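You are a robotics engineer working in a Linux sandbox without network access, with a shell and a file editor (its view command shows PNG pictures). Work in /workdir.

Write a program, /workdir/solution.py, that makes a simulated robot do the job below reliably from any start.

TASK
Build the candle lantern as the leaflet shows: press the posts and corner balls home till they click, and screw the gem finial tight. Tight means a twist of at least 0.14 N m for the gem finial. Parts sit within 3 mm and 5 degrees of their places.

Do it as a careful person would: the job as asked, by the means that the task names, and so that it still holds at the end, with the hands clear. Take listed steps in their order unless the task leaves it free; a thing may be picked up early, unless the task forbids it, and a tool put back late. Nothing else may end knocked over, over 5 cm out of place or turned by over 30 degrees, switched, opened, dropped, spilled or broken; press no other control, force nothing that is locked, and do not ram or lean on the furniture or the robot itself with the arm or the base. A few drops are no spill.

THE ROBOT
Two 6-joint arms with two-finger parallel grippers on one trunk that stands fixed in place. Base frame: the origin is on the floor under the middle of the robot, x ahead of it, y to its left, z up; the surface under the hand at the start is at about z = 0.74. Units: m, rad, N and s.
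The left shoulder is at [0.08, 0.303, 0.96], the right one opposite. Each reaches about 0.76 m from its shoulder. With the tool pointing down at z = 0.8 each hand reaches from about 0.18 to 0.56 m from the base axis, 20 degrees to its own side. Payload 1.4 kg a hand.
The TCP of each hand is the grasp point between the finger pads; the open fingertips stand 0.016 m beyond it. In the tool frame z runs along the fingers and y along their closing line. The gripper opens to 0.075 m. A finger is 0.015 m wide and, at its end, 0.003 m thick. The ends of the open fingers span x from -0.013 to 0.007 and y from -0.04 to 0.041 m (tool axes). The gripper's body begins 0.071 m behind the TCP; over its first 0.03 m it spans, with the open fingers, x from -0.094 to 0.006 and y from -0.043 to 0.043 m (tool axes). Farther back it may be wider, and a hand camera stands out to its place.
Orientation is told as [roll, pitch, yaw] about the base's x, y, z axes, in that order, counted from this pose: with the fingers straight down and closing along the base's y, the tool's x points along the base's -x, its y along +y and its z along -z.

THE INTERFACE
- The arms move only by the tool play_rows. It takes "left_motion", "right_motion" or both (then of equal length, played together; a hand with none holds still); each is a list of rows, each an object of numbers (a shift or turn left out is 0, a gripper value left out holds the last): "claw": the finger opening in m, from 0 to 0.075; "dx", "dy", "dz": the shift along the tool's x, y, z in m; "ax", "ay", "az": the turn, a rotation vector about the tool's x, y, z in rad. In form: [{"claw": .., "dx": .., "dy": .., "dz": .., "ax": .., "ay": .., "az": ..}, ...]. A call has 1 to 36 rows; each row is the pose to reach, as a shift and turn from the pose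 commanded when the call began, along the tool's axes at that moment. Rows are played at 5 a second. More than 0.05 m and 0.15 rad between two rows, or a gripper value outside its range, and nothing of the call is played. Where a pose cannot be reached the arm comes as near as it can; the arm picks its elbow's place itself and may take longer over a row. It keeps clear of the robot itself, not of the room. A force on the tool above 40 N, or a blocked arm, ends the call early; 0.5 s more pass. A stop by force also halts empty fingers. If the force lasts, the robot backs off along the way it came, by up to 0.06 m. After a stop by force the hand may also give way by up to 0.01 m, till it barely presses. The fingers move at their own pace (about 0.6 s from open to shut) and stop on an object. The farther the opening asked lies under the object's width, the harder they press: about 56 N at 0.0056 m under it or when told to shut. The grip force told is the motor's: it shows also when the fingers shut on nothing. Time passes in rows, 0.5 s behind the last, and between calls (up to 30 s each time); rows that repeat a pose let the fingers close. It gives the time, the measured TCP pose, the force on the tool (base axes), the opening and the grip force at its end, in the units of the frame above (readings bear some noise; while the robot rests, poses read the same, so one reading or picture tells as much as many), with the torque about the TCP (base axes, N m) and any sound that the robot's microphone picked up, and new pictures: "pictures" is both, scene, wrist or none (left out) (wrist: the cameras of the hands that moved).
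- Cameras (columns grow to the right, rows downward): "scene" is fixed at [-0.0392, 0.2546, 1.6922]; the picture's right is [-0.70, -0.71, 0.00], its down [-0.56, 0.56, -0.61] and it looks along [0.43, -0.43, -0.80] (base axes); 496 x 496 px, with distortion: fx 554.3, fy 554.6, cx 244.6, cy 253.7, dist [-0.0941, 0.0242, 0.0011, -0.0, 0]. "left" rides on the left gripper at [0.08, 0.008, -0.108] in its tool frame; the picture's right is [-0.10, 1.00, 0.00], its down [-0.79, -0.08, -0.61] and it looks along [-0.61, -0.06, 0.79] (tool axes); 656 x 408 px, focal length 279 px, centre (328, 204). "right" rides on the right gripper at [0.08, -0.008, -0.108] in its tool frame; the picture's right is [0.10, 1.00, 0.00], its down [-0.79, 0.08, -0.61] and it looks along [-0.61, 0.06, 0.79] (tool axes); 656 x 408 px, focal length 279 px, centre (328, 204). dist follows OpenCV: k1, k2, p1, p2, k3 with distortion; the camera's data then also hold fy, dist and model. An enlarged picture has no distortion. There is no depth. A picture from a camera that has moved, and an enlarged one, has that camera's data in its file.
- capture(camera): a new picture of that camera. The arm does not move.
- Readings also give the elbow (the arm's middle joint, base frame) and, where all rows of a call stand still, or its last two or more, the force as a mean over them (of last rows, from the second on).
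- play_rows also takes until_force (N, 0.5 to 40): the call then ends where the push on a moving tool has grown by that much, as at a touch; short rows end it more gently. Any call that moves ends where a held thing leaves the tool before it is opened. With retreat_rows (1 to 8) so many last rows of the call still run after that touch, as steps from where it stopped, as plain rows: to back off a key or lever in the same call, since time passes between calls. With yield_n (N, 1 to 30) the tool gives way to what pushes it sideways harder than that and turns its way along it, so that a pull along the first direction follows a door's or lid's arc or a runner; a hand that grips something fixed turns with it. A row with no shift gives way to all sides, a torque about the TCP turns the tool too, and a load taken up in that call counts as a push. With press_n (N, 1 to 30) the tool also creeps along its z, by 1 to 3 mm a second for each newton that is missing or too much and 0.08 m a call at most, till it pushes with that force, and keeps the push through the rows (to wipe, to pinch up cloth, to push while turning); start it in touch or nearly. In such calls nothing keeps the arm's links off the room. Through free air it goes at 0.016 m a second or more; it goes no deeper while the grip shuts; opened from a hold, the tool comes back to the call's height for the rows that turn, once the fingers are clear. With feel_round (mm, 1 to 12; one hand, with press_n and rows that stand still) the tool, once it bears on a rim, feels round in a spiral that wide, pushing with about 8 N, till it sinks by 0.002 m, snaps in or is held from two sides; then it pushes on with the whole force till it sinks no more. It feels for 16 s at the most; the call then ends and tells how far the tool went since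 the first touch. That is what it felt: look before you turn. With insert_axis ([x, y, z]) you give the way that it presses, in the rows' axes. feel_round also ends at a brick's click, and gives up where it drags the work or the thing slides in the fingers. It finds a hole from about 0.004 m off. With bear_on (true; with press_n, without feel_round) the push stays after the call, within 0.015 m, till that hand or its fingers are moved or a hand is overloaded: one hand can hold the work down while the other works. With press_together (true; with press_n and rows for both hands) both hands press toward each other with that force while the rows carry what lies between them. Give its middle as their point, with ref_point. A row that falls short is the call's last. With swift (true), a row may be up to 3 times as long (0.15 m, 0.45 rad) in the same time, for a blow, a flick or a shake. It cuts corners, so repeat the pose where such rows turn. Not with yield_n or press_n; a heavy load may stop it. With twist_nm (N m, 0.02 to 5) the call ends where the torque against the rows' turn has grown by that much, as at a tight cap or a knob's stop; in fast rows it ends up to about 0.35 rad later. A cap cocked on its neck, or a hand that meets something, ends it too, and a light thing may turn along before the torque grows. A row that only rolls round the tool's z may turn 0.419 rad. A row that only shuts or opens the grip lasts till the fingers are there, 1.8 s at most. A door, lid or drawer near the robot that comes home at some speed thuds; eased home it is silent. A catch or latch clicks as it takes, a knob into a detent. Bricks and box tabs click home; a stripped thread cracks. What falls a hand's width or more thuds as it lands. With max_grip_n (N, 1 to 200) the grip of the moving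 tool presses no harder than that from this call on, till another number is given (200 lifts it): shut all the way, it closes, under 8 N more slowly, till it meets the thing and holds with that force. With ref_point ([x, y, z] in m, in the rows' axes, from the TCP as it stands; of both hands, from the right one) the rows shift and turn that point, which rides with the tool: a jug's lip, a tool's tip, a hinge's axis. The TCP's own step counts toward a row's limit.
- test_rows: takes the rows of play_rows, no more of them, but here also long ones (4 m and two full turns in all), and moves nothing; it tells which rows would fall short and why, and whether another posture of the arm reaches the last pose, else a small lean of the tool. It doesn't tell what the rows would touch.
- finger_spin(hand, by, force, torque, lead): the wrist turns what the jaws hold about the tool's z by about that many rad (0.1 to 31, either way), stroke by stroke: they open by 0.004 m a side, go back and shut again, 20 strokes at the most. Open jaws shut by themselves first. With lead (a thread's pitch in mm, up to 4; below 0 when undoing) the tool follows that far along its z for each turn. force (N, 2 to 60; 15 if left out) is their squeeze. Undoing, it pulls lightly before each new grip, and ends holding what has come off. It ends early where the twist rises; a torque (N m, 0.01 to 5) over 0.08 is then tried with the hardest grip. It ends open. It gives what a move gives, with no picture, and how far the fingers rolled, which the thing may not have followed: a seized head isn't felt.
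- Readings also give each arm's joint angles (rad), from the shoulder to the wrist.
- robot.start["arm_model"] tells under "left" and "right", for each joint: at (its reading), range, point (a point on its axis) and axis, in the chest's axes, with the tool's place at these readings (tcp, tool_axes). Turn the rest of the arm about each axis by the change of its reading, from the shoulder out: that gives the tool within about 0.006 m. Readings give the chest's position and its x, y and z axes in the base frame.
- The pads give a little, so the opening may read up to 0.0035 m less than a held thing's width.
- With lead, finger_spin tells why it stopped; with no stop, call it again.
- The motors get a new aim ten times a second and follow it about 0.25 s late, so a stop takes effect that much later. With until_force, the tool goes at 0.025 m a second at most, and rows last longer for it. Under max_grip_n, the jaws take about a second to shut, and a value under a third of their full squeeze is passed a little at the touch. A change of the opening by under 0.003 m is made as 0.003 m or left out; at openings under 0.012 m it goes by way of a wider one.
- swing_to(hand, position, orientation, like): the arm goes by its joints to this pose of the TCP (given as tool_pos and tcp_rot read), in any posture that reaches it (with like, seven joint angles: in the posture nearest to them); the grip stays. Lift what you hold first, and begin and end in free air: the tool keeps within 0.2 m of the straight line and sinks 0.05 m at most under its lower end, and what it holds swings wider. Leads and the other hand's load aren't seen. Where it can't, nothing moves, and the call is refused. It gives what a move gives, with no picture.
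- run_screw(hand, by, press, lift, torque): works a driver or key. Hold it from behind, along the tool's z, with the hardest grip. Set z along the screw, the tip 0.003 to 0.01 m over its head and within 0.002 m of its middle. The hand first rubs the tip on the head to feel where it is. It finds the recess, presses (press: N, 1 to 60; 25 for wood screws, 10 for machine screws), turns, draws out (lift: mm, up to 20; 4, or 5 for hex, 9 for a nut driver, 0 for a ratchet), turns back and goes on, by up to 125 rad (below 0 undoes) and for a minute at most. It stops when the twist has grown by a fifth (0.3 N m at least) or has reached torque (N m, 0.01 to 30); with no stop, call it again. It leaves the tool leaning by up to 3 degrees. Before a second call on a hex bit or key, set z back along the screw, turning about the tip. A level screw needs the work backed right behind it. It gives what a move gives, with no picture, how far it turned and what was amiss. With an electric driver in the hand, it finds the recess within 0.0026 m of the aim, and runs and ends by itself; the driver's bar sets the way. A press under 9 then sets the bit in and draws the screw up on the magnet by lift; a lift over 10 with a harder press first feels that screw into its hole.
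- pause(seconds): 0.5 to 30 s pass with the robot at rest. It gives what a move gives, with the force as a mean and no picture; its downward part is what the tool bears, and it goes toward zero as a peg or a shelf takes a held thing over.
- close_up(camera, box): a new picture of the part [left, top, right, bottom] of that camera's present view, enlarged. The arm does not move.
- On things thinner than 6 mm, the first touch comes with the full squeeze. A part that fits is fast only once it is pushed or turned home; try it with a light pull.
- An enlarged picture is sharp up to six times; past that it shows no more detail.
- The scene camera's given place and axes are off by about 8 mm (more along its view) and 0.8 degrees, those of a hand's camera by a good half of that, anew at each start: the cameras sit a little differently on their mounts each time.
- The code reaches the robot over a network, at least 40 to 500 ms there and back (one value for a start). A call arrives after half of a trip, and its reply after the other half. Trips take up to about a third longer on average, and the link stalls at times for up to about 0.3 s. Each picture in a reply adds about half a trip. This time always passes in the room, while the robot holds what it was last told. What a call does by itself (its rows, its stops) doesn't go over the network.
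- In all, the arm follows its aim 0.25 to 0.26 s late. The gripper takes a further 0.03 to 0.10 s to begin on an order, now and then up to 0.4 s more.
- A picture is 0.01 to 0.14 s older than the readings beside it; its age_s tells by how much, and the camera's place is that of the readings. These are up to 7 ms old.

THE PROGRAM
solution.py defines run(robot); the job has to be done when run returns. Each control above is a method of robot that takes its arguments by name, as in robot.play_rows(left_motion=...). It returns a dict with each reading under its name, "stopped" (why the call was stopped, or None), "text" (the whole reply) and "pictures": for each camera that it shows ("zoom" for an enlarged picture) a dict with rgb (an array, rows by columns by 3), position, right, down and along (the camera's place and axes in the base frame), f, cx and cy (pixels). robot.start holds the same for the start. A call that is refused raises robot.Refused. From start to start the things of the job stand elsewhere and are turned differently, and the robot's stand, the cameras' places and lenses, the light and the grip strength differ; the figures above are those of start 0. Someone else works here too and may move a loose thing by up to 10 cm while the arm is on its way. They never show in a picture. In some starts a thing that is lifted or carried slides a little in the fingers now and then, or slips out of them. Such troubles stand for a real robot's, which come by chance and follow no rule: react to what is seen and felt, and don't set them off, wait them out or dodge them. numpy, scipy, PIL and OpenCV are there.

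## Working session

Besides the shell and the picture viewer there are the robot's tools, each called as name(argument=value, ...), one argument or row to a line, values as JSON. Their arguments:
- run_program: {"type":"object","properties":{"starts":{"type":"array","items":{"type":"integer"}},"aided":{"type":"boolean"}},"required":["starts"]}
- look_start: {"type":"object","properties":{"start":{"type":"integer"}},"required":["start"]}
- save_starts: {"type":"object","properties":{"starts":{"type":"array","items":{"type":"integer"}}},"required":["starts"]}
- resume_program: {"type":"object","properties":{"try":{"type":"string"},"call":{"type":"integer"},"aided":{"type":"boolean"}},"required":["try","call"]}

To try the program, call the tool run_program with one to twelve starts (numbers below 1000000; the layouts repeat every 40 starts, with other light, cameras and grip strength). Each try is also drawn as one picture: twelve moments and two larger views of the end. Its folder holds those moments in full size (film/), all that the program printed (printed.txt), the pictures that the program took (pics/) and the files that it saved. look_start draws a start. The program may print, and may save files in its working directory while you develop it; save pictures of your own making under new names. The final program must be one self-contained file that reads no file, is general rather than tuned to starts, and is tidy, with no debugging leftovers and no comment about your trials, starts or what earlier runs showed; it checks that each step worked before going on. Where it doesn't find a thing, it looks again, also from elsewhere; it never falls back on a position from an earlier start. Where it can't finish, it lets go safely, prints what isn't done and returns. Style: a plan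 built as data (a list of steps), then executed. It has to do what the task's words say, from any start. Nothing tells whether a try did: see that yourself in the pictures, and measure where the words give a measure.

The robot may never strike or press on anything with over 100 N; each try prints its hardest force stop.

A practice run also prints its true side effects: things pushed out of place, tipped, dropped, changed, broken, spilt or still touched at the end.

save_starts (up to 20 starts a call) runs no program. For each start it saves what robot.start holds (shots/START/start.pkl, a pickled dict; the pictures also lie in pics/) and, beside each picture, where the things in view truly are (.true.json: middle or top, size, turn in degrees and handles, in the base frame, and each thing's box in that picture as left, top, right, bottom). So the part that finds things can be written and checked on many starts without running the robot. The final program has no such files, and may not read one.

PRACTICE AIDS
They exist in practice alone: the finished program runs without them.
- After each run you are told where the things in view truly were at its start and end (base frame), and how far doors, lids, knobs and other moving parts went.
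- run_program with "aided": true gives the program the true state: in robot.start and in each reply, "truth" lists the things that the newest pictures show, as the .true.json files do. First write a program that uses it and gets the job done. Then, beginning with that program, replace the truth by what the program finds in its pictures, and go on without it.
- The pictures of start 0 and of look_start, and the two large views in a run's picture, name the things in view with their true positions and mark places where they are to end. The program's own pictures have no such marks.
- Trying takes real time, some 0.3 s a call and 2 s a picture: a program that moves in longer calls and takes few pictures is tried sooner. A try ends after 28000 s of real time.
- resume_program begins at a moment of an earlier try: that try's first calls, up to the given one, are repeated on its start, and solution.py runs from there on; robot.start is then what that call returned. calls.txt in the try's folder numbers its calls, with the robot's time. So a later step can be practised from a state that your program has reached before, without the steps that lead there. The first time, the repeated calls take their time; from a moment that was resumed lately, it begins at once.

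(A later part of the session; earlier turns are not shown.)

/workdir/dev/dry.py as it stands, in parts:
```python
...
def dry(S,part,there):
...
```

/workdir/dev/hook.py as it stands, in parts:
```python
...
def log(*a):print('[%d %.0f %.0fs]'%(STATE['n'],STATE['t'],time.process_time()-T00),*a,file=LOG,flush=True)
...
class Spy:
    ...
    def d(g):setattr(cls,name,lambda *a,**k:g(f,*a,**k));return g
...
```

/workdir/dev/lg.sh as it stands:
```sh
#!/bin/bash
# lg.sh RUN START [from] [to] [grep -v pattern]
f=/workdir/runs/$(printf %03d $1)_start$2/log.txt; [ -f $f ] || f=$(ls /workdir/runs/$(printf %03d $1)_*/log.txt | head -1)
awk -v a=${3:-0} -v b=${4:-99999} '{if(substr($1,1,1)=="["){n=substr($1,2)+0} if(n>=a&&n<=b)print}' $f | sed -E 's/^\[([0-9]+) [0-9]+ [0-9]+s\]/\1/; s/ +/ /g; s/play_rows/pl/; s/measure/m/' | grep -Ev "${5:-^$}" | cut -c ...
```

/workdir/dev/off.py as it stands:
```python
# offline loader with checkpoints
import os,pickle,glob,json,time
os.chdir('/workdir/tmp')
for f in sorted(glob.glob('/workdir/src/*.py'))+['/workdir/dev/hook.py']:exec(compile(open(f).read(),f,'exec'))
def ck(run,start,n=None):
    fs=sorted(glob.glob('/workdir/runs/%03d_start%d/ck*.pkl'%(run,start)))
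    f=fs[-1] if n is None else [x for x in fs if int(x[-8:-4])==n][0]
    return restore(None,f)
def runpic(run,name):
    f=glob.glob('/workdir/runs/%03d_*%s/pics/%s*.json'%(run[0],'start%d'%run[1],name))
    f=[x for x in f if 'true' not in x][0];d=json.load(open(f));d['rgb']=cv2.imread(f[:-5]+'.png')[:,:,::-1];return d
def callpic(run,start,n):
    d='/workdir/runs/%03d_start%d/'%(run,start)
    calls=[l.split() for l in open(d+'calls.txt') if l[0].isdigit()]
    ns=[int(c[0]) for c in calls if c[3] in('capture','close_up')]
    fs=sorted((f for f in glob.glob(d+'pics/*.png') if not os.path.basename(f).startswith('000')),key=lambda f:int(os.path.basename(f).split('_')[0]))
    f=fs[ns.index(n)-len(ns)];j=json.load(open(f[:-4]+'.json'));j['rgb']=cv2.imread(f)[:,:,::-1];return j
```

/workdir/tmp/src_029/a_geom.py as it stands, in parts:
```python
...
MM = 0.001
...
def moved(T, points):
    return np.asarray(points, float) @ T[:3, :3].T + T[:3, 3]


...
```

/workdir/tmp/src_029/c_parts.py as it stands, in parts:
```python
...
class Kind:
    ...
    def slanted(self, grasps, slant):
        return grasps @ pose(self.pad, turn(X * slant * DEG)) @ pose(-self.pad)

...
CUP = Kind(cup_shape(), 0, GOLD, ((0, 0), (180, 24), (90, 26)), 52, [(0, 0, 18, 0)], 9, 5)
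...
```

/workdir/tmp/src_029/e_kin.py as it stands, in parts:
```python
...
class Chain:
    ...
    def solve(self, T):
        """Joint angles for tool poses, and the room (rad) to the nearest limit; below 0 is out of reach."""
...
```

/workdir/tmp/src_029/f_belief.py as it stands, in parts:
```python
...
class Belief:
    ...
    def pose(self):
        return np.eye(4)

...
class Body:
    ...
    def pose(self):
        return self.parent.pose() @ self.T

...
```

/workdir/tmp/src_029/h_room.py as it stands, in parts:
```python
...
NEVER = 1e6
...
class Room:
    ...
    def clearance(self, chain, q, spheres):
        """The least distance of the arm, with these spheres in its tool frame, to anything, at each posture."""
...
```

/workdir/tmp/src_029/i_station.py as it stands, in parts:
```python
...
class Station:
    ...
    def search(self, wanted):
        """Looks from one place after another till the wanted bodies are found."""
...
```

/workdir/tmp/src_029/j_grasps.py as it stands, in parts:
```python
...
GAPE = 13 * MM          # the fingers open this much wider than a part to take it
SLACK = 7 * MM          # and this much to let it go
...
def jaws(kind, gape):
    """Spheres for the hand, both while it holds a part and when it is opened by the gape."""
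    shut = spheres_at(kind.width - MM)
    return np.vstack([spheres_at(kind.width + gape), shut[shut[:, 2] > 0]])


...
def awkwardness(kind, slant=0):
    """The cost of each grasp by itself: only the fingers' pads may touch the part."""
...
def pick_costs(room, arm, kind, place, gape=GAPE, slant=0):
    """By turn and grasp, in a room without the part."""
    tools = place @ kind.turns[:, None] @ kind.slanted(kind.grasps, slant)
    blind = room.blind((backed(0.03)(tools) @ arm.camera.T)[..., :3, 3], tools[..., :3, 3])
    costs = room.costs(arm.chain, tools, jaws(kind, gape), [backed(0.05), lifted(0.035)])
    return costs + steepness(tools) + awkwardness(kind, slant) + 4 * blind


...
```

```bash
cd /workdir && cat > tmp/tray.py <<'E'
import glob,re,numpy as np
rows=[]
for f in sorted(glob.glob('/workdir/runs/02[5-9]_start*/log.txt')):
    t=open(f).read()
    m=re.search(r'rack room \[\s*([-\d.]+)\s+([-\d.]+)',t)
    if not m:continue
    rx,ry=float(m[1])/1e3,float(m[2])/1e3
    for m in re.finditer(r'examine tray sup ([\d.]+) seen ([\d.]+) col ([\d.]+) \[\s*([-\d.]+)\s+([-\d.]+)',t):
        s,se,c,x,y=map(float,m.groups());d=(x-rx-.015,y-ry+.515)
        rows.append((f[14:-8],s,se,c,*d))
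good=[r for r in rows if np.hypot(*r[4:])<.04];bad=[r for r in rows if np.hypot(*r[4:])>=.04 and r[1]>.36 and r[2]>.35]
print('GOOD');[print(r[0],'sup %.2f seen %.2f col %.2f  %.2f %.2f'%r[1:]) for r in good]
print('BAD');[print(r[0],'sup %.2f seen %.2f col %.2f  %.2f %.2f'%r[1:]) for r in bad]
E
python tmp/tray.py
```

```text
GOOD
025_start12 sup 0.41 seen 0.81 col 0.59  -0.02 -0.01
025_start12 sup 0.79 seen 0.70 col 0.60  -0.01 -0.00
025_start12 sup 0.75 seen 0.51 col 0.40  -0.02 0.02
025_start12 sup 0.47 seen 0.74 col 0.73  -0.01 -0.03
025_start14 sup 0.66 seen 0.51 col 0.67  0.03 -0.01
025_start19 sup 0.58 seen 0.57 col 0.59  0.00 0.00
025_start19 sup 0.74 seen 0.63 col 0.73  -0.01 0.00
025_start2 sup 0.42 seen 0.52 col 0.90  -0.00 -0.00
025_start4 sup 0.63 seen 0.51 col 0.79  0.03 0.01
025_start6 sup 0.52 seen 0.73 col 0.74  -0.01 0.01
025_start9 sup 0.63 seen 0.77 col 0.70  0.01 -0.00
026_start10 sup 0.65 seen 0.77 col 0.70  -0.02 0.00
026_start12 sup 0.30 seen 0.83 col 0.62  -0.01 -0.03
026_start12 sup 0.80 seen 0.69 col 0.60  -0.02 -0.00
026_start12 sup 0.76 seen 0.50 col 0.43  -0.02 0.01
026_start12 sup 0.76 seen 0.85 col 0.50  -0.02 -0.00
026_start19 sup 0.57 seen 0.57 col 0.59  0.00 0.00
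026_start19 sup 0.63 seen 0.58 col 0.57  -0.01 0.00
026_start19 sup 0.76 seen 0.48 col 0.67  -0.01 0.00
026_start4 sup 0.63 seen 0.51 col 0.79  0.03 0.01
026_start6 sup 0.53 seen 0.73 col 0.74  -0.01 0.01
026_start9 sup 0.46 seen 0.67 col 0.33  0.01 -0.04
026_start9 sup 0.64 seen 0.77 col 0.63  0.01 -0.01
026_start9 sup 0.52 seen 0.55 col 0.70  -0.00 -0.02
027_start1 sup 0.74 seen 0.68 col 0.43  -0.02 0.01
027_start1 sup 0.63 seen 0.73 col 0.60  -0.03 -0.00
027_start10 sup 0.68 seen 0.73 col 0.70  -0.02 0.01
027_start12 sup 0.79 seen 0.69 col 0.57  -0.02 -0.00
027_start13 sup 0.73 seen 0.78 col 0.53  -0.01 0.01
027_start13 sup 0.70 seen 0.45 col 0.50  -0.02 0.03
027_start13 sup 0.64 seen 0.47 col 0.67  0.03 -0.00
027_start14 sup 0.42 seen 0.69 col 0.47  0.02 -0.00
027_start14 sup 0.75 seen 0.47 col 0.83  -0.01 -0.02
027_start2 sup 0.43 seen 0.51 col 0.90  -0.00 -0.01
027_start3 sup 0.51 seen 0.52 col 0.56  -0.02 -0.01
027_start3 sup 0.57 seen 0.56 col 0.52  -0.01 -0.01
027_start3 sup 0.64 seen 0.67 col 0.63  -0.01 -0.02
027_start3 sup 0.77 seen 0.39 col 0.57  -0.01 0.02
027_start7 sup 0.66 seen 0.54 col 0.60  -0.02 0.01
027_start8 sup 0.71 seen 0.59 col 0.62  -0.03 -0.00
027_start8 sup 0.75 seen 0.49 col 0.70  -0.02 0.02
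029_start12 sup 0.81 seen 0.47 col 0.63  -0.02 -0.00
029_start12 sup 0.77 seen 0.73 col 0.53  -0.02 -0.00
029_start13 sup 0.67 seen 0.82 col 0.53  0.00 0.01
029_start13 sup 0.62 seen 0.64 col 0.50  -0.01 0.01
029_start13 sup 0.72 seen 0.71 col 0.47  0.00 0.01
029_start13 sup 0.71 seen 0.60 col 0.54  -0.01 0.02
029_start13 sup 0.70 seen 0.63 col 0.43  -0.02 0.01
029_start14 sup 0.48 seen 0.63 col 0.52  0.00 -0.00
029_start14 sup 0.75 seen 0.47 col 0.87  -0.01 -0.02
029_start15 sup 0.68 seen 0.63 col 0.48  0.02 0.02
029_start15 sup 0.46 seen 0.86 col 0.57  -0.01 0.01
029_start15 sup 0.77 seen 0.71 col 0.80  0.00 0.01
029_start16 sup 0.51 seen 0.51 col 0.67  0.01 0.01
029_start17 sup 0.64 seen 0.67 col 0.70  0.01 0.01
029_start18 sup 0.56 seen 0.72 col 0.67  -0.01 -0.01
029_start5 sup 0.60 seen 0.63 col 0.62  -0.00 0.01
029_start5 sup 0.65 seen 0.75 col 0.80  0.01 0.01
029_start8 sup 0.72 seen 0.59 col 0.62  -0.03 -0.00
029_start8 sup 0.68 seen 0.49 col 0.70  -0.01 -0.00
BAD
025_start0 sup 0.49 seen 0.51 col 0.50  -0.07 0.00
025_start0 sup 0.62 seen 0.89 col 0.97  -0.07 1.18
025_start12 sup 0.40 seen 0.40 col 0.71  -0.16 -0.00
025_start19 sup 0.55 seen 0.96 col 0.53  -0.04 1.22
025_start6 sup 0.58 seen 0.39 col 0.72  -0.07 0.54
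025_start9 sup 0.40 seen 0.67 col 0.58  0.01 -0.05
026_start0 sup 0.65 seen 0.90 col 1.00  -0.06 1.20
026_start12 sup 0.41 seen 0.40 col 0.75  -0.17 -0.00
026_start12 sup 0.45 seen 0.59 col 0.83  -0.02 -0.14
026_start14 sup 0.42 seen 0.52 col 0.76  -0.36 0.69
026_start19 sup 0.41 seen 0.92 col 0.60  -0.06 1.18
026_start9 sup 0.40 seen 0.57 col 0.65  -0.15 -0.01
027_start1 sup 0.68 seen 0.67 col 0.95  -0.06 1.15
027_start12 sup 0.40 seen 0.40 col 0.71  -0.17 -0.00
027_start13 sup 0.41 seen 0.42 col 0.63  0.06 0.50
027_start2 sup 0.49 seen 0.58 col 0.53  -0.05 1.05
027_start3 sup 0.50 seen 0.50 col 0.70  0.02 0.49
027_start7 sup 0.63 seen 0.77 col 0.63  -0.04 -0.01
027_start7 sup 0.71 seen 0.53 col 0.69  -0.04 -0.02
029_start11 sup 0.59 seen 0.95 col 0.87  -0.09 1.18
029_start12 sup 0.42 seen 0.85 col 0.60  0.00 -0.04
029_start12 sup 0.43 seen 0.38 col 0.57  0.09 0.50
029_start12 sup 0.41 seen 0.36 col 0.53  -0.06 0.44
029_start12 sup 0.38 seen 0.42 col 0.68  -0.16 0.01
029_start13 sup 0.61 seen 0.39 col 0.63  0.00 0.49
029_start13 sup 0.50 seen 0.48 col 0.52  -0.15 0.01
029_start13 sup 0.37 seen 0.45 col 0.53  -0.06 0.53
029_start13 sup 0.64 seen 0.41 col 0.63  -0.07 0.02
029_start13 sup 0.78 seen 0.47 col 0.57  -0.06 0.01
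029_start13 sup 0.40 seen 0.47 col 0.55  -0.06 0.49
029_start13 sup 0.67 seen 0.46 col 0.67  -0.07 0.01
```

```bash
cd /workdir && cat > tmp/g6.py <<'E'
exec(open('/workdir/dev/dry.py').read())
S=ck(29,5);b=S.bodies['cup']
room=S.room(without=[b]);arm=S.arms[0]
for slant in range(-30,31,5):
  for gape in(GAPE,SLACK):
    c=pick_costs(room,arm,CUP,b.pose(),gape,slant);k,g=np.unravel_index(c.argmin(),c.shape);T=b.pose()@CUP.turns[k]@CUP.slanted(CUP.grasps[g],slant)
    q,r=arm.chain.solve(T)
    print(slant,gape,(awkwardness(CUP,slant)<NEVER).sum(),(c<NEVER).sum(),'%.1f'%c.min(),T[:3,2],T[:3,1],q,r)
print(arm.chain.__dict__.keys())
E
python tmp/g6.py; cat src/e_kin.py | sed -n 1,80p
```

```text
-30 0.013000000000000001 20 0 1000015.2 [-0.2   0.18 -0.96] [-0.6   0.75  0.27] [ 0.22  0.31  2.56  0.43 -0.22 -0.47] 0.49896414756664775
-30 0.007 20 0 1000015.2 [-0.2   0.18 -0.96] [-0.6   0.75  0.27] [ 0.22  0.31  2.56  0.43 -0.22 -0.47] 0.49896414756664775
-25 0.013000000000000001 26 0 1000010.9 [-0.15  0.12 -0.98] [-0.62  0.77  0.18] [ 0.29  0.27  2.59  0.39 -0.15 -0.4 ] 0.4615114382210699
-25 0.007 26 0 1000010.9 [-0.15  0.12 -0.98] [-0.62  0.77  0.18] [ 0.29  0.27  2.59  0.39 -0.15 -0.4 ] 0.4615114382210699
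-20 0.013000000000000001 30 0 1000007.3 [-0.04  0.14 -0.99] [-0.84  0.54  0.12] [ 0.35  0.14  2.72  0.27 -0.15 -0.64] 0.32961392036585746
-20 0.007 30 0 1000007.3 [-0.04  0.14 -0.99] [-0.84  0.54  0.12] [ 0.35  0.14  2.72  0.27 -0.15 -0.64] 0.32961392036585746
-15 0.013000000000000001 30 0 1000004.5 [-0.05  0.06 -1.  ] [-0.94  0.32  0.07] [ 0.46  0.15  2.72  0.29 -0.08 -0.78] 0.33484481474821326
-15 0.007 30 0 1000004.5 [-0.05  0.06 -1.  ] [-0.94  0.32  0.07] [ 0.46  0.15  2.72  0.29 -0.08 -0.78] 0.33484481474821326
-10 0.013000000000000001 30 0 1000002.6 [-0.03  0.   -1.  ] [-1.    0.08  0.03] [ 0.56  0.14  2.74  0.29 -0.02 -0.93] 0.31243958380166426
-10 0.007 30 0 1000002.6 [-0.03  0.   -1.  ] [-1.    0.08  0.03] [ 0.56  0.14  2.74  0.29 -0.02 -0.93] 0.31243958380166426
-5 0.013000000000000001 30 0 1000001.4 [ 0.   -0.03 -1.  ] [-0.98 -0.17  0.  ] [ 0.64  0.11  2.79  0.26  0.03 -1.1 ] 0.26585578024768086
-5 0.007 30 0 1000001.4 [ 0.   -0.03 -1.  ] [-0.98 -0.17  0.  ] [ 0.64  0.11  2.79  0.26  0.03 -1.1 ] 0.26585578024768086
0 0.013000000000000001 30 0 1000000.0 [ 0.04 -0.03 -1.  ] [-0.91 -0.42 -0.02] [ 0.69  0.06  2.85  0.22  0.05 -1.31] 0.20128358958111647
0 0.007 30 0 1000000.0 [ 0.04 -0.03 -1.  ] [-0.91 -0.42 -0.02] [ 0.69  0.06  2.85  0.22  0.05 -1.31] 0.20128358958111647
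5 0.013000000000000001 30 0 1000001.4 [ 0.01 -0.03 -1.  ] [-0.59 -0.81  0.02] [ 0.66 -0.    2.91  0.24  0.03 -1.85] 0.14319380474375976
5 0.007 30 0 1000001.4 [ 0.01 -0.03 -1.  ] [-0.59 -0.81  0.02] [ 0.66 -0.    2.91  0.24  0.03 -1.85] 0.14319380474375976
10 0.013000000000000001 30 0 1000002.6 [-0.01  0.02 -1.  ] [-0.37 -0.93 -0.01] [ 0.57 -0.07  2.96  0.25 -0.02 -2.2 ] -0.14154039619425385
10 0.007 30 0 1000002.6 [-0.01  0.02 -1.  ] [-0.37 -0.93 -0.01] [ 0.57 -0.07  2.96  0.25 -0.02 -2.2 ] -0.14154039619425385
15 0.013000000000000001 30 0 1000004.5 [ 0.02  0.02 -1.  ] [ 0.42 -0.91 -0.01] [ 0.31 -0.14  3.03  0.23 -0.01  3.02] -0.9619754643392922
15 0.007 30 0 1000004.5 [ 0.02  0.02 -1.  ] [ 0.42 -0.91 -0.01] [ 0.31 -0.14  3.03  0.23 -0.01  3.02] -0.9619754643392922
20 0.013000000000000001 30 0 1000007.3 [-0.02  0.1  -1.  ] [ 0.42 -0.9  -0.09] [ 0.17 -0.11  3.01  0.24 -0.1   2.88] -0.8204828212125506
20 0.007 30 0 1000007.3 [-0.02  0.1  -1.  ] [ 0.42 -0.9  -0.09] [ 0.17 -0.11  3.01  0.24 -0.1   2.88] -0.8204828212125506
25 0.013000000000000001 26 0 1000010.8 [-0.06  0.17 -0.98] [ 0.42 -0.89 -0.18] [ 0.04 -0.05  2.99  0.26 -0.18  2.75] -0.6858836460114901
25 0.007 26 0 1000010.8 [-0.06  0.17 -0.98] [ 0.42 -0.89 -0.18] [ 0.04 -0.05  2.99  0.26 -0.18  2.75] -0.6858836460114901
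30 0.013000000000000001 20 0 1000015.2 [-0.09  0.25 -0.96] [ 0.41 -0.87 -0.27] [-0.07  0.02  2.95  0.28 -0.25  2.62] -0.5601962730158756
30 0.007 20 0 1000015.2 [-0.09  0.25 -0.96] [ 0.41 -0.87 -0.27] [-0.07  0.02  2.95  0.28 -0.25  2.62] -0.5601962730158756
dict_keys(['base', 'offset', 'upper', 'fore', 'link', 'hand', 'crook', 'low', 'high'])


# ---------------------------------------------------------------------------
# Kinematics
# ---------------------------------------------------------------------------

class Chain:
    """One arm's geometry. Joints: swing, shoulder, elbow, wrist pitch, wrist side, roll."""

    def __init__(self, model, chest):
        used = [k for k, axis in enumerate(model["axis"]) if any(axis)]
        at, limits = np.array(model["at"])[used], np.array(model["range"])[used]
        base, shoulder, elbow, wrist, side, _ = np.array(model["point"])[used] + chest
        axes, reach = np.array(model["tool_axes"]), np.array(model["tcp"]) + chest - wrist
        pitch_axis, side_axis = np.array(model["axis"])[used][[3, 4]]
        link = unit(np.cross(pitch_axis, side_axis))
        link *= np.sign(link @ (side - wrist))
        self.base = np.r_[base[:2], shoulder[2]]
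        self.offset = np.linalg.norm((shoulder - base)[:2])
        self.upper, self.fore = np.linalg.norm(elbow - shoulder), np.linalg.norm(wrist - elbow)
        self.link = link @ (side - wrist)
        self.hand = axes @ (reach - self.link * link) * [1, 0, 1]
        self.crook = at[2] - math.acos(unit(elbow - shoulder) @ unit(wrist - elbow))
        half = np.diff(limits, axis=1)[:, 0] / 2
        swings = np.sort(np.sign(self.base[1]) * np.array([-1.42, 2.5]))    # inwards, the trunk is in the way
        self.low = np.r_[swings[0], limits[1, 0], self.crook, -half[3:]]
        self.high = np.r_[swings[1], limits[1:3, 1], half[3:]]

    def frames(self, q):
        """Joint points (..., 6, 3), joint axes (..., 6, 3) and the tool pose (..., 4, 4)."""
        q = np.asarray(q, float)[..., None]
        swing, shoulder, elbow, pitch, side, roll = np.moveaxis(q, -2, 0)
        out = np.concatenate([np.cos(swing), np.sin(swing), 0 * swing], -1)
        across = np.cross(UP, out)

        def way(angle):
            return np.sin(angle) * out + np.cos(angle) * UP

        total = shoulder + elbow + pitch
        points = [self.base + 0 * out, self.base + self.offset * out]
        for length, angle in ((self.upper, shoulder), (self.fore, shoulder + elbow - self.crook), (self.link, total)):
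            points.append(points[-1] + length * way(angle))
        back = way(total + math.pi / 2)
        z = np.cos(side) * way(total) - np.sin(side) * across
        x = np.cos(roll) * back + np.sin(roll) * np.cross(z, back)
        T = np.zeros(q.shape[:-2] + (4, 4))
        T[..., :3, :] = np.stack([x, np.cross(z, x), z, points[-1] + self.hand[0] * x + self.hand[2] * z], -1)
        T[..., 3, 3] = 1
        return np.stack(points + points[-1:], -2), np.stack([UP + 0 * out, across, across, across, back, z], -2), T

    def tool(self, q):
        return self.frames(q)[2]

    def jacobian(self, q):
        points, axes, T = self.frames(q)
        return np.vstack([np.cross(axes, T[:3, 3] - points).T, axes.T])

    def solve(self, T):
        """Joint angles for tool poses, and the room (rad) to the nearest limit; below 0 is out of reach."""
        x, z = T[..., :3, 0], T[..., :3, 2]
        hub = T[..., :3, 3] - self.hand[0] * x - self.hand[2] * z - self.base
        swing = np.arctan2(hub[..., 1], hub[..., 0])
        out = np.stack([np.cos(swing), np.sin(swing), 0 * swing], -1)
        side = -np.arcsin(np.clip((z * np.cross(UP, out)).sum(-1), -1, 1))
        total = np.arctan2((z * out).sum(-1), z[..., 2]) % (2 * math.pi)
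        back = np.cos(total)[..., None] * out - np.sin(total)[..., None] * UP
        roll = np.arctan2((x * np.cross(z, back)).sum(-1), (x * back).sum(-1))
        far = np.hypot(hub[..., 0], hub[..., 1]) - self.offset - self.link * np.sin(total)
        high = hub[..., 2] - self.link * np.cos(total)
        cosine = (far ** 2 + high ** 2 - self.upper ** 2 - self.fore ** 2) / (2 * self.upper * self.fore)
        bend = np.arccos(np.clip(cosine, -1, 1))
        shoulder = np.arctan2(far, high) - np.arctan2(self.fore * np.sin(bend), self.upper + self.fore * np.cos(bend))
        q = np.stack([swing, shoulder, bend + self.crook, total - shoulder - bend - self.crook, side, roll], -1)
        room = np.minimum(q - self.low, self.high - q)
        room[..., 2] = np.minimum(0.8 * (1 - cosine), self.high[2] - q[..., 2])
        return q, room.min(-1)


def read_pose(reply, hand):
    return pose(reply[hand + "_tool_pos"], Rotation.from_euler("xyz", reply[hand + "_tcp_rot"]).as_matrix() @ FINGERS_DOWN)
```

```bash
cd /workdir && cat > tmp/g6.py <<'E'
exec(open('/workdir/dev/dry.py').read())
S=ck(29,5);b=S.bodies['cup']
room=S.room(without=[b]);arm=S.arms[0];print(arm.chain.low,arm.chain.high,arm.chain.base,b.pose()[:3,3]/MM,S.bodies['tray'].pose()[:3,3]/MM)
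for slant in range(-30,31,10):
    tools=(b.pose()@CUP.turns[:,None]@CUP.slanted(CUP.grasps,slant)).reshape(-1,4,4);q,r=arm.chain.solve(tools);ok=(r>.07)&(np.tile(awkwardness(CUP,slant),24)<NEVER)
    sp=jaws(CUP,SLACK);f=room.clearance(arm.chain,q[ok],sp)
    for i in np.argsort(-f)[:2]:
        T=tools[ok][i];each=[room.clearance(arm.chain,q[ok][i:i+1],sp[k:k+1])[0] for k in range(len(sp))];k=np.argmin(each)
        print(slant,'%.1f'%(f[i]/MM),T[:3,2],T[:3,1],q[ok][i],'worst',sp[k]/MM,moved(T,sp[k,:3])/MM)
E
python tmp/g6.py
```

```text
[-2.5  -1.54  0.24 -1.54 -1.54 -2.06] [1.42 2.06 3.05 1.54 1.54 2.06] [ 0.06 -0.3   0.96] [ 202.46 -251.35  735.69] [ 359.67 -370.46  740.01]
-30 -13.2 [-0.29  0.09 -0.95] [-0.76  0.59  0.29] [ 0.32  0.39  2.47  0.54 -0.18 -0.63] worst [ -6.5 -32.3  16.    0. ] [ 224.63 -262.04  734.83]
-30 -14.2 [-0.35 -0.03 -0.93] [-0.86  0.39  0.32] [ 0.42  0.46  2.4   0.62 -0.12 -0.78] worst [ -6.5 -32.3  16.    0. ] [ 226.53 -256.19  733.75]
-20 -4.5 [-0.41  0.21 -0.89] [0.26 0.96 0.1 ] [ 0.03  0.58  2.33  0.66 -0.22  0.23] worst [-95.  -47.1 -35.    0. ] [ 286.14 -319.2   743.49]
-20 -5.3 [-0.38 -0.05 -0.93] [-0.29  0.95  0.07] [ 0.29  0.54  2.32  0.66 -0.06 -0.03] worst [ -9.11 -32.83  13.     0.  ] [ 213.69 -276.95  742.63]
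-10 -1.1 [-0.45  0.04 -0.89] [ 0.19  0.98 -0.05] [ 0.15  0.61  2.28  0.72 -0.1   0.32] worst [  84.    0. -112.   24.] [ 179.2  -235.55  897.94]
-10 -2.0 [-0.37  0.17 -0.91] [ 0.43  0.9  -0.  ] [ 0.02  0.53  2.38  0.61 -0.18  0.43] worst [  84.    0. -112.   24.] [ 174.04 -234.28  896.98]
0 -3.7 [-0.44  0.01 -0.9 ] [ 0.36  0.92 -0.16] [ 0.13  0.59  2.3   0.71 -0.07  0.52] worst [  84.    0. -112.   24.] [ 182.26 -215.31  895.25]
0 -3.8 [-0.48 -0.13 -0.87] [ 0.11  0.97 -0.21] [0.25 0.66 2.21 0.79 0.01 0.42] worst [  84.    0. -112.   24.] [ 182.28 -215.22  895.24]
10 -5.9 [-0.47  0.01 -0.88] [ 0.51  0.82 -0.26] [ 0.11  0.6   2.3   0.73 -0.06  0.71] worst [-95.   47.1 -35.    0. ] [ 310.99 -262.86  742.13]
10 -7.0 [-0.29  0.26 -0.92] [ 0.87  0.47 -0.14] [-0.14  0.44  2.53  0.51 -0.22  0.93] worst [-82.   -13.17 -68.    18.  ] [ 242.27 -340.65  794.74]
20 -7.4 [-0.36  0.01 -0.93] [ 0.84  0.45 -0.32] [ 0.06  0.43  2.47  0.61 -0.03  1.17] worst [-11.72  25.68  10.     0.  ] [ 224.67 -244.59  740.58]
20 -7.4 [-0.44  0.18 -0.88] [ 0.81  0.51 -0.3 ] [-0.06  0.55  2.39  0.67 -0.15  0.97] worst [-17.81  34.61   3.     0.  ] [ 236.18 -243.77  740.56]
30 -14.4 [-0.28 -0.51 -0.82] [ 0.73  0.44 -0.52] [0.47 0.53 2.33 0.81 0.33 1.51] worst [-6.5 25.5 16.   0. ] [ 219.17 -244.13  733.58]
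30 -16.4 [-0.35 -0.4  -0.85] [ 0.85  0.25 -0.46] [0.37 0.48 2.38 0.79 0.25 1.65] worst [-6.5 32.3 16.   0. ] [ 226.31 -246.79  731.59]
```

```bash
cd /workdir && W=190 dev/lg.sh 29 13 372 420 ' (left|right) True|examine|FRONT' | head -70; echo; W=230 dev/lg.sh 29 13 608 630 ' (left|right) True|examine|FRONT'
```

```text
372 m r plinth True sup 0.83 seen 0.29 surp 1 moved [ 0.6 -0.4 -0. -0. -0. -0.1] z2.5
373 m r post 4 True sup 0.81 seen 0.77 surp 1 moved [-0.2 -0.2 0.3 -0. 0. 0. ] z4.0
374 pl r 3 [-0.37 0.47 10.36 -0.15 0.32 0.07] F[-1. 1. 2.] T[ 0.01 0.03 -0.02] w6.1 
375 pl r 3 [-0.56 -0.77 8.71 0.38 0.35 0.17] F[-3. -1. 1.] T[-0.1 -0.01 0.03] w6.1 
376 pl r 13 [ 0.15 -0.83 -0.12 0.29 0.01 -0.04] F[ 3. 0. -3.] T[ 0.02 -0.1 0.01] w6.5 {'heard': 'snap'}
376 POKED 26 [-0.34 -1.34 -7.21] True
377 pl r 6 [ -0.17 0.01 -25.84 0.24 -0.59 -0.29] F[-0. -1. -5.] T[-0.04 0.07 0.03] w6.5 
378 pl r 2 [0. 0. 0. 0. 0. 0.] F[-2. -1. -2.] T[-0.05 -0.05 -0.02] w13.7 
378 CHECKPOINT mirror pane at the back
379 FETCH mirror right cost 3.0 tilt 36 [ 8.86 0. 79.68] slant 0
380 pl r 27 [ 320.22 146.37 3.74 -53.91 -9.2 -159.35] F[-2. -4. -0.] T[-0.02 0.08 0.05] w16.6 
380 TROUBLE mirror pane at the back : the right arm did not arrive (None)
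381 pl r 26 [ 459.09 186.25 -495.49 47.91 14.91 136.94] F[-1. 1. -1.] T[-0.07 -0.06 0.01] w16.6 
382 FETCH mirror left cost 4.8 tilt 48 [-8.2 0. 78.53] slant 0
383 pl l 22 [ 152.6 -326.07 136.88 56.81 -20.49 129.97] F[-3. 0. -0.] T[0.04 0. 0.02] w16.2 
384 m l rack True sup 0.67 seen 0.26 surp 2 moved [ 1.2 0.9 0.4 0.2 -0. 0. ] z1.4
385 m l mirror True sup 0.67 seen 0.68 surp 2 moved [ 0.6 0.5 -0.2 0. -2.4 0.1] z2.1
387 pl l 3 [-3.43 -4.4 15.49 -1.14 -0.49 2.6 ] F[ 3. 2. -1.] T[ 0.02 0.05 -0.05] w16.2 
388 m l mirror True sup 0.67 seen 0.66 surp 0 moved [-0.2 -0.6 -0.2 -0. 0. 0. ] z2.0
390 pl l 7 [ 0.46 0.83 56.66 -0.26 0.24 0.15] F[-2. 0. 3.] T[ 0.02 0.06 -0.01] w16.2 
391 pl l 1 [ 3.4 -0.18 0.92 0.37 0.48 -0.73] F[-3. 1. 1.] T[-0.03 -0.03 -0.03] w16.2 
392 pl l 2 [0. 0. 0. 0. 0. 0.] F[-1. -1. 0.] T[-0.1 0.08 0.06] w2.2 
393 pl l 6 [-26.84 1.78 -24.1 0.09 -0.01 0.03] F[ 0. 0. -1.] T[-0.03 0.01 0.02] w2.2 
394 m l mirror True sup 0.70 seen 0.59 surp 3 moved [-0.4 -0.1 -0.2 -0.2 0.1 -0.9] z1.5
395 m l mirror True sup 0.71 seen 0.59 surp 1 moved [-0.1 -0.4 -0.1 -0.3 -0. -0. ] z1.5
395 PLACE costs [ 2.73 1000001.62]
397 pl l 14 [-285.6 52.07 166.9 -3.84 0.33 -4.11] F[-3. 4. -1.] T[ 0.03 -0.01 0. ] w2.2 
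397 LOOKOUTS 904 [3.64 3.66 3.69 3.95]
399 pl r 16 [338.35 245.78 10.42 -43.95 -6.1 -86.92] F[ 2. -1. -0.] T[ 0.01 0.05 -0.01] w16.6 
400 m l mirror True sup 0.67 seen 0.58 surp 9 moved [ 0.7 -1.3 -0.7 -0.8 -0.5 0.4] z1.5
401 m l plinth None sup 0.00 seen 0.00 surp -1 moved [-0. 0. -0. 0. 0. -0.] z1.9
402 m l post 1 None sup 0.00 seen 0.00 surp -1 moved [ 0. 0. 0. -0. 0. 0.] z4.5
403 m l post 2 False sup 0.40 seen 0.34 surp -1 moved [ 0. 0. 0. 0. -0. -0.] z4.5
404 m r plinth False sup 0.28 seen 0.22 surp -1 moved [ 0. -0. 0. 0. 0. -0.] z2.9
405 m r post 1 True sup 0.78 seen 0.66 surp 12 moved [-13.2 -16.1 -1.7 0. 0. -2. ] z3.9
406 m r post 2 True sup 0.82 seen 0.40 surp 1 moved [-1.5 -0.8 0.1 0.1 -0.1 -0. ] z2.9
407 m r mirror True sup 0.76 seen 0.80 surp 7 moved [ 2.1 -2. -2.2 -2.6 -0.2 0.4] z3.1
408 pl l 2 [-14.84 0.45 -13.87 -0.12 -0.11 0.03] F[-6. 5. -4.] T[-0.03 -0.06 0.01] w2.2 
409 pl l 1 [-0. 0. 0. 0. 0. 0.] F[-3. 3. -1.] T[-0.05 -0.02 0. ] w2.2 
409 TROUBLE mirror pane at the back : the plinth is not where it should be
410 test_rows right hand would fall short: row 4 (row 4: the arm would meet the other arm; short by 0.018 m and 0.157 rad; no clear posture reaches the last pose from here; it does with the 
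412 pl l 27 [ 458.97 -129.94 -543.4 -54.11 25.08 -125.84] F[5. 5. 2.] T[-0.05 0.01 0. ] w2.2 
413 pl r 18 [ -83.07 -151.47 5.65 33.26 9.53 110.54] F[-2. -0. -1.] T[ 0.03 -0.04 0.03] w16.6 
414 m r rack None sup 0.65 seen 0.14 surp -1 moved [ 0. 0. 0. 0. -0. -0.] z1.0
414 m r tray None sup 0.63 seen 0.36 surp -1 moved [ 0. -0. 0. 0. 0. -0.] z1.0
415 m r plinth True sup 0.71 seen 0.41 surp 4 moved [ 0.3 -2.5 -0.3 -0.1 -0.1 -0.7] z2.3
416 m l mirror True sup 0.76 seen 0.59 surp 2 moved [-0. -0.1 -0.7 0.2 -0.1 0.2] z1.6
416 PLACE costs [ 5.4 1000001.39]
417 pl r 14 [-279. -261.88 -103.04 1.66 -15.28 -18.18] F[-2. 6. -4.] T[-0.06 -0.08 -0.04] w16.6 
419 pl l 27 [ 426.59 -596.48 48. 51.36 -20.68 128.86] F[-6. 8. -2.] T[ 0.02 0.06 -0.06] w2.2 
419 LOOKOUTS 901 [3.42 3.85 4.39 4.44]

608 pl r 3 [ 1.71 5.35 15.48 -3.5 -1.02 -0.09] F[-1. 1. 2.] T[-0.05 0.04 -0.1 ] w16.6 
609 m r pane 2 True sup 0.69 seen 0.71 surp 1 moved [ 0.8 -0. 0.4 0.5 -0.1 -0.1] z2.0
611 pl r 7 [ 3.95 -3.26 48.28 -0.39 -0.05 0.5 ] F[ 0. -0. 2.] T[-0.04 0.02 0.05] w16.6 
612 pl r 2 [0. 0. 0. 0. 0. 0.] F[-0. -1. 0.] T[ 0.15 0.01 -0.03] w2.2 
613 pl l 2 [0. 0. 0. 0. 0. 0.] F[ 2. -0. -1.] T[-0.01 -0.01 -0.01] w16.2 
614 pl l 6 [ 0.72 1.25 -46.31 -0.04 0.01 -0.1 ] F[-7. 0. -2.] T[ 0.01 -0.07 0.07] w16.2 
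615 m l pane 2 True sup 0.92 seen 0.13 surp 1 moved [ 2.1 1.9 1.6 1.2 -0.5 -0.1] z2.3
616 m r pane 2 True sup 0.74 seen 0.53 surp 1 moved [ 0.3 0.9 1. 0.5 -0.3 0.2] z1.7
617 m r pane 2 True sup 0.73 seen 0.53 surp 0 moved [ 0.1 0.3 0.5 0.1 -0.1 0. ] z1.7
617 PLACE costs [ 1.29 1000000.35]
617 TROUBLE right lattice pane : the left arm finds no free way
618 m r pane 2 True sup 0.72 seen 0.53 surp 0 moved [ 0. 0.1 0.3 -0. 0. -0. ] z1.7
618 PLACE costs [ 2.4 1000000.35]
618 TROUBLE right lattice pane : the left arm finds no free way
619 m r pane 2 True sup 0.74 seen 0.53 surp 0 moved [-0. 0. 0.2 -0. 0. -0. ] z1.7
619 PLACE costs [ 2.4 1000000.35]
619 TROUBLE right lattice pane : the left arm finds no free way
620 m r pane 2 True sup 0.73 seen 0.53 surp 0 moved [-0. 0. 0.2 -0. 0. 0. ] z1.7
620 PLACE costs [ 2.4 1000000.35]
620 TROUBLE right lattice pane : the left arm finds no free way
621 m r pane 2 True sup 0.73 seen 0.53 surp 0 moved [ 0. 0. 0.2 -0. 0. 0. ] z1.7
621 PLACE costs [ 2.4 1000000.35]
621 TROUBLE right lattice pane : the left arm finds no free way
622 m r pane 2 True sup 0.74 seen 0.53 surp 0 moved [ 0. 0. 0.1 -0.1 0. -0. ] z1.7
622 PLACE costs [ 2.4 1000000.35]
622 TROUBLE right lattice pane : the left arm finds no free way
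623 m r pane 2 True sup 0.73 seen 0.53 surp 0 moved [ 0. -0. 0.1 -0. 0. -0. ] z1.7
623 PLACE costs [ 2.41 1000000.36]
624 pl l 19 [-346.09 344.23 -232.2 -6.06 -30.22 16.45] F[-2. -2. -2.] T[ 0.05 -0.04 0.04] w16.2 
626 pl r 13 [ 109.26 -33.68 -137.75 32.28 18.28 54.08] F[4. 2. 2.] T[ 0.05 0. -0.05] w2.2 
626 LOOKOUTS 490 [2.86 3.21 3.41 3.51]
628 pl l 25 [ 401.29 -405.12 73.33 83.4 8.42 138.16] F[ 7. -1. 0.] T[-0.04 0.03 -0.02] w16.2 
629 m r pane 2 True sup 0.74 seen 0.57 surp 1 moved [-1. -0.1 -0.5 -0.1 0.9 -0.1] z1.7
630 m r plinth True sup 0.72 seen 0.15 surp 8 moved [-1.1 2. -1. 0.5 0.3 -0. ] z3.0
```

```bash
cd /workdir && for f in runs/02[679]_start*/log.txt; do awk '/CHECKPOINT/{c=$0; sub(/.*CHECKPOINT/,"",c)} / IN \[/{if(c~/pane/){s=$0; sub(/.* IN \[/,"",s); sub(/\]/,"",s); split(s,a," "); printf "%.0f(%.1f,%.1f) ", a[3],a[1],a[2]}} END{print FILENAME}' $f; done | sed 's#runs/##; s#/log.txt##'; cat src/f_belief.py | sed -n 50,106p
```

```text
1(-0.0,-0.1) 1(-0.1,1.8) 1(3.7,-6.0) 1(-0.0,2.4) 026_start0
1(1.7,-0.6) 2(-0.2,2.3) -0(1.0,-0.1) 0(0.5,0.7) 026_start10
1(-0.5,1.8) 0(2.4,-3.0) 1(5.9,-3.7) 0(-0.7,0.6) 026_start12
1(-0.9,-0.5) 1(3.7,8.2) 1(2.0,-3.6) 026_start14
0(1.3,0.6) 0(-0.8,0.1) -0(0.2,-0.1) 0(0.2,0.5) 026_start19
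1(0.4,0.4) 1(0.2,0.7) -1(1.0,-0.1) -0(4.1,-1.9) 026_start4
-2(3.7,0.8) 0(1.0,1.0) 0(1.2,-0.7) 2(-1.9,2.4) 026_start6
0(-2.2,4.3) 2(3.4,7.0) 1(1.0,-0.3) 2(2.1,-5.0) 026_start9
1(0.3,-0.6) -0(0.0,-2.2) -0(-3.4,2.2) 1(0.2,0.8) 027_start1
-1(-1.0,3.6) 0(2.5,2.6) 1(-3.1,0.9) 1(0.9,0.9) 027_start10
027_start12
-0(1.6,-0.8) 1(-2.7,-1.7) 1(1.1,-1.2) 027_start13
0(-0.0,1.3) 0(0.4,-4.2) 1(0.6,-0.3) 027_start14
0(0.4,-1.3) 2(-3.3,5.3) 1(-0.4,2.0) -1(-2.8,0.9) 027_start2
1(-0.7,-0.4) -0(0.6,-2.9) 1(7.8,-10.1) 0(1.7,3.1) 027_start3
68(0.2,-0.4) 1(0.8,0.4) -0(0.0,-0.2) -2(1.9,-1.3) 027_start7
4(1.2,-0.1) 0(-1.1,-0.3) 0(2.8,0.4) 027_start8
-1(0.7,0.2) 1(-1.3,-1.1) 2(-5.1,16.8) 1(-0.1,0.9) 029_start11
-0(0.8,-5.8) -0(2.3,-0.2) -2(1.4,-7.7) 1(0.3,0.1) -2(0.3,5.4) 029_start12
-1(4.4,-0.1) -1(-1.4,5.9) 2(1.8,4.5) 1(2.6,1.0) 029_start13
1(-0.2,1.2) -0(0.8,0.0) -0(2.1,0.0) -0(-4.0,-15.0) -0(0.3,-0.2) 029_start14
0(1.5,0.8) 0(0.3,-0.4) 1(-0.8,-2.0) 96(-1.1,3.3) 029_start15
0(0.9,0.7) 1(0.4,-0.5) -1(-0.6,0.7) 1(-0.2,0.4) 029_start16
101(-20.3,-7.9) 2(1.1,-6.1) 0(1.3,-4.3) 1(0.4,-0.5) 029_start17
029_start18
029_start5
2(7.4,6.5) 0(-1.1,2.6) 1(-1.9,-3.3) 0(-0.1,-2.0) 029_start8

    def relation(self, body, frame):
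        """The Jacobian and covariance of a body's pose as seen from another frame (room axes)."""
        H = body.jacobian() - carry(frame.pose(), body.pose()) @ frame.jacobian()
        return H, H @ self.cov @ H.T


class Body:
    """A rigid thing at pose T in its parent: the room, a hand or another body."""

    def __init__(self, belief, kind=None, name=""):
        self.belief, self.kind, self.name = belief, kind, name
        self.parent, self.T, self.play = None, np.eye(4), None
        self.slot = belief.add(self, np.zeros((6, 6)))

    @property
    def shape(self):
        return self.kind.shape

    def pose(self):
        return self.parent.pose() @ self.T

    def line(self):
        """The body and all those that it rests in."""
        return [self] + (self.parent.line() if isinstance(self.parent, Body) else [])

    def root(self):
        return self.line()[-1]

    def jacobian(self):
        outer = self.parent.pose()
        J = carry(outer, outer @ self.T) @ self.parent.jacobian()
        J[:, self.slot] += both(outer)
        return J

    def absorb(self, step):
        self.T = nudged(self.T, step)

    def put(self, parent, T, cov, play=None):
        """Starts afresh at T in the parent; play is how far it may shift there unnoticed."""
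        self.parent, self.T, self.play = parent, T, cov if play is None else play
        self.belief.restate(self.slot, self.belief.jacobian(), cov)

    def attach(self, parent):
        """Changes the parent and keeps all that is known."""
        rows = both(parent.pose()).T @ self.belief.relation(self, parent)[0]
        self.parent, self.T = parent, inv(parent.pose()) @ self.pose()
        self.belief.restate(self.slot, rows, 0)

    def loosen(self, cov):
        self.belief.cov[self.slot, self.slot] += cov

    def expect(self, frame, T, deviations):
        """Takes it as measured that the body is at T in a frame, within deviations along T's own axes."""
        there = frame.pose() @ T
        info = both(there) @ np.diag(np.asarray(deviations, float) ** -2) @ both(there).T
        self.belief.update(self.belief.relation(self, frame)[0], info, info @ gap(there, self.pose()))
```

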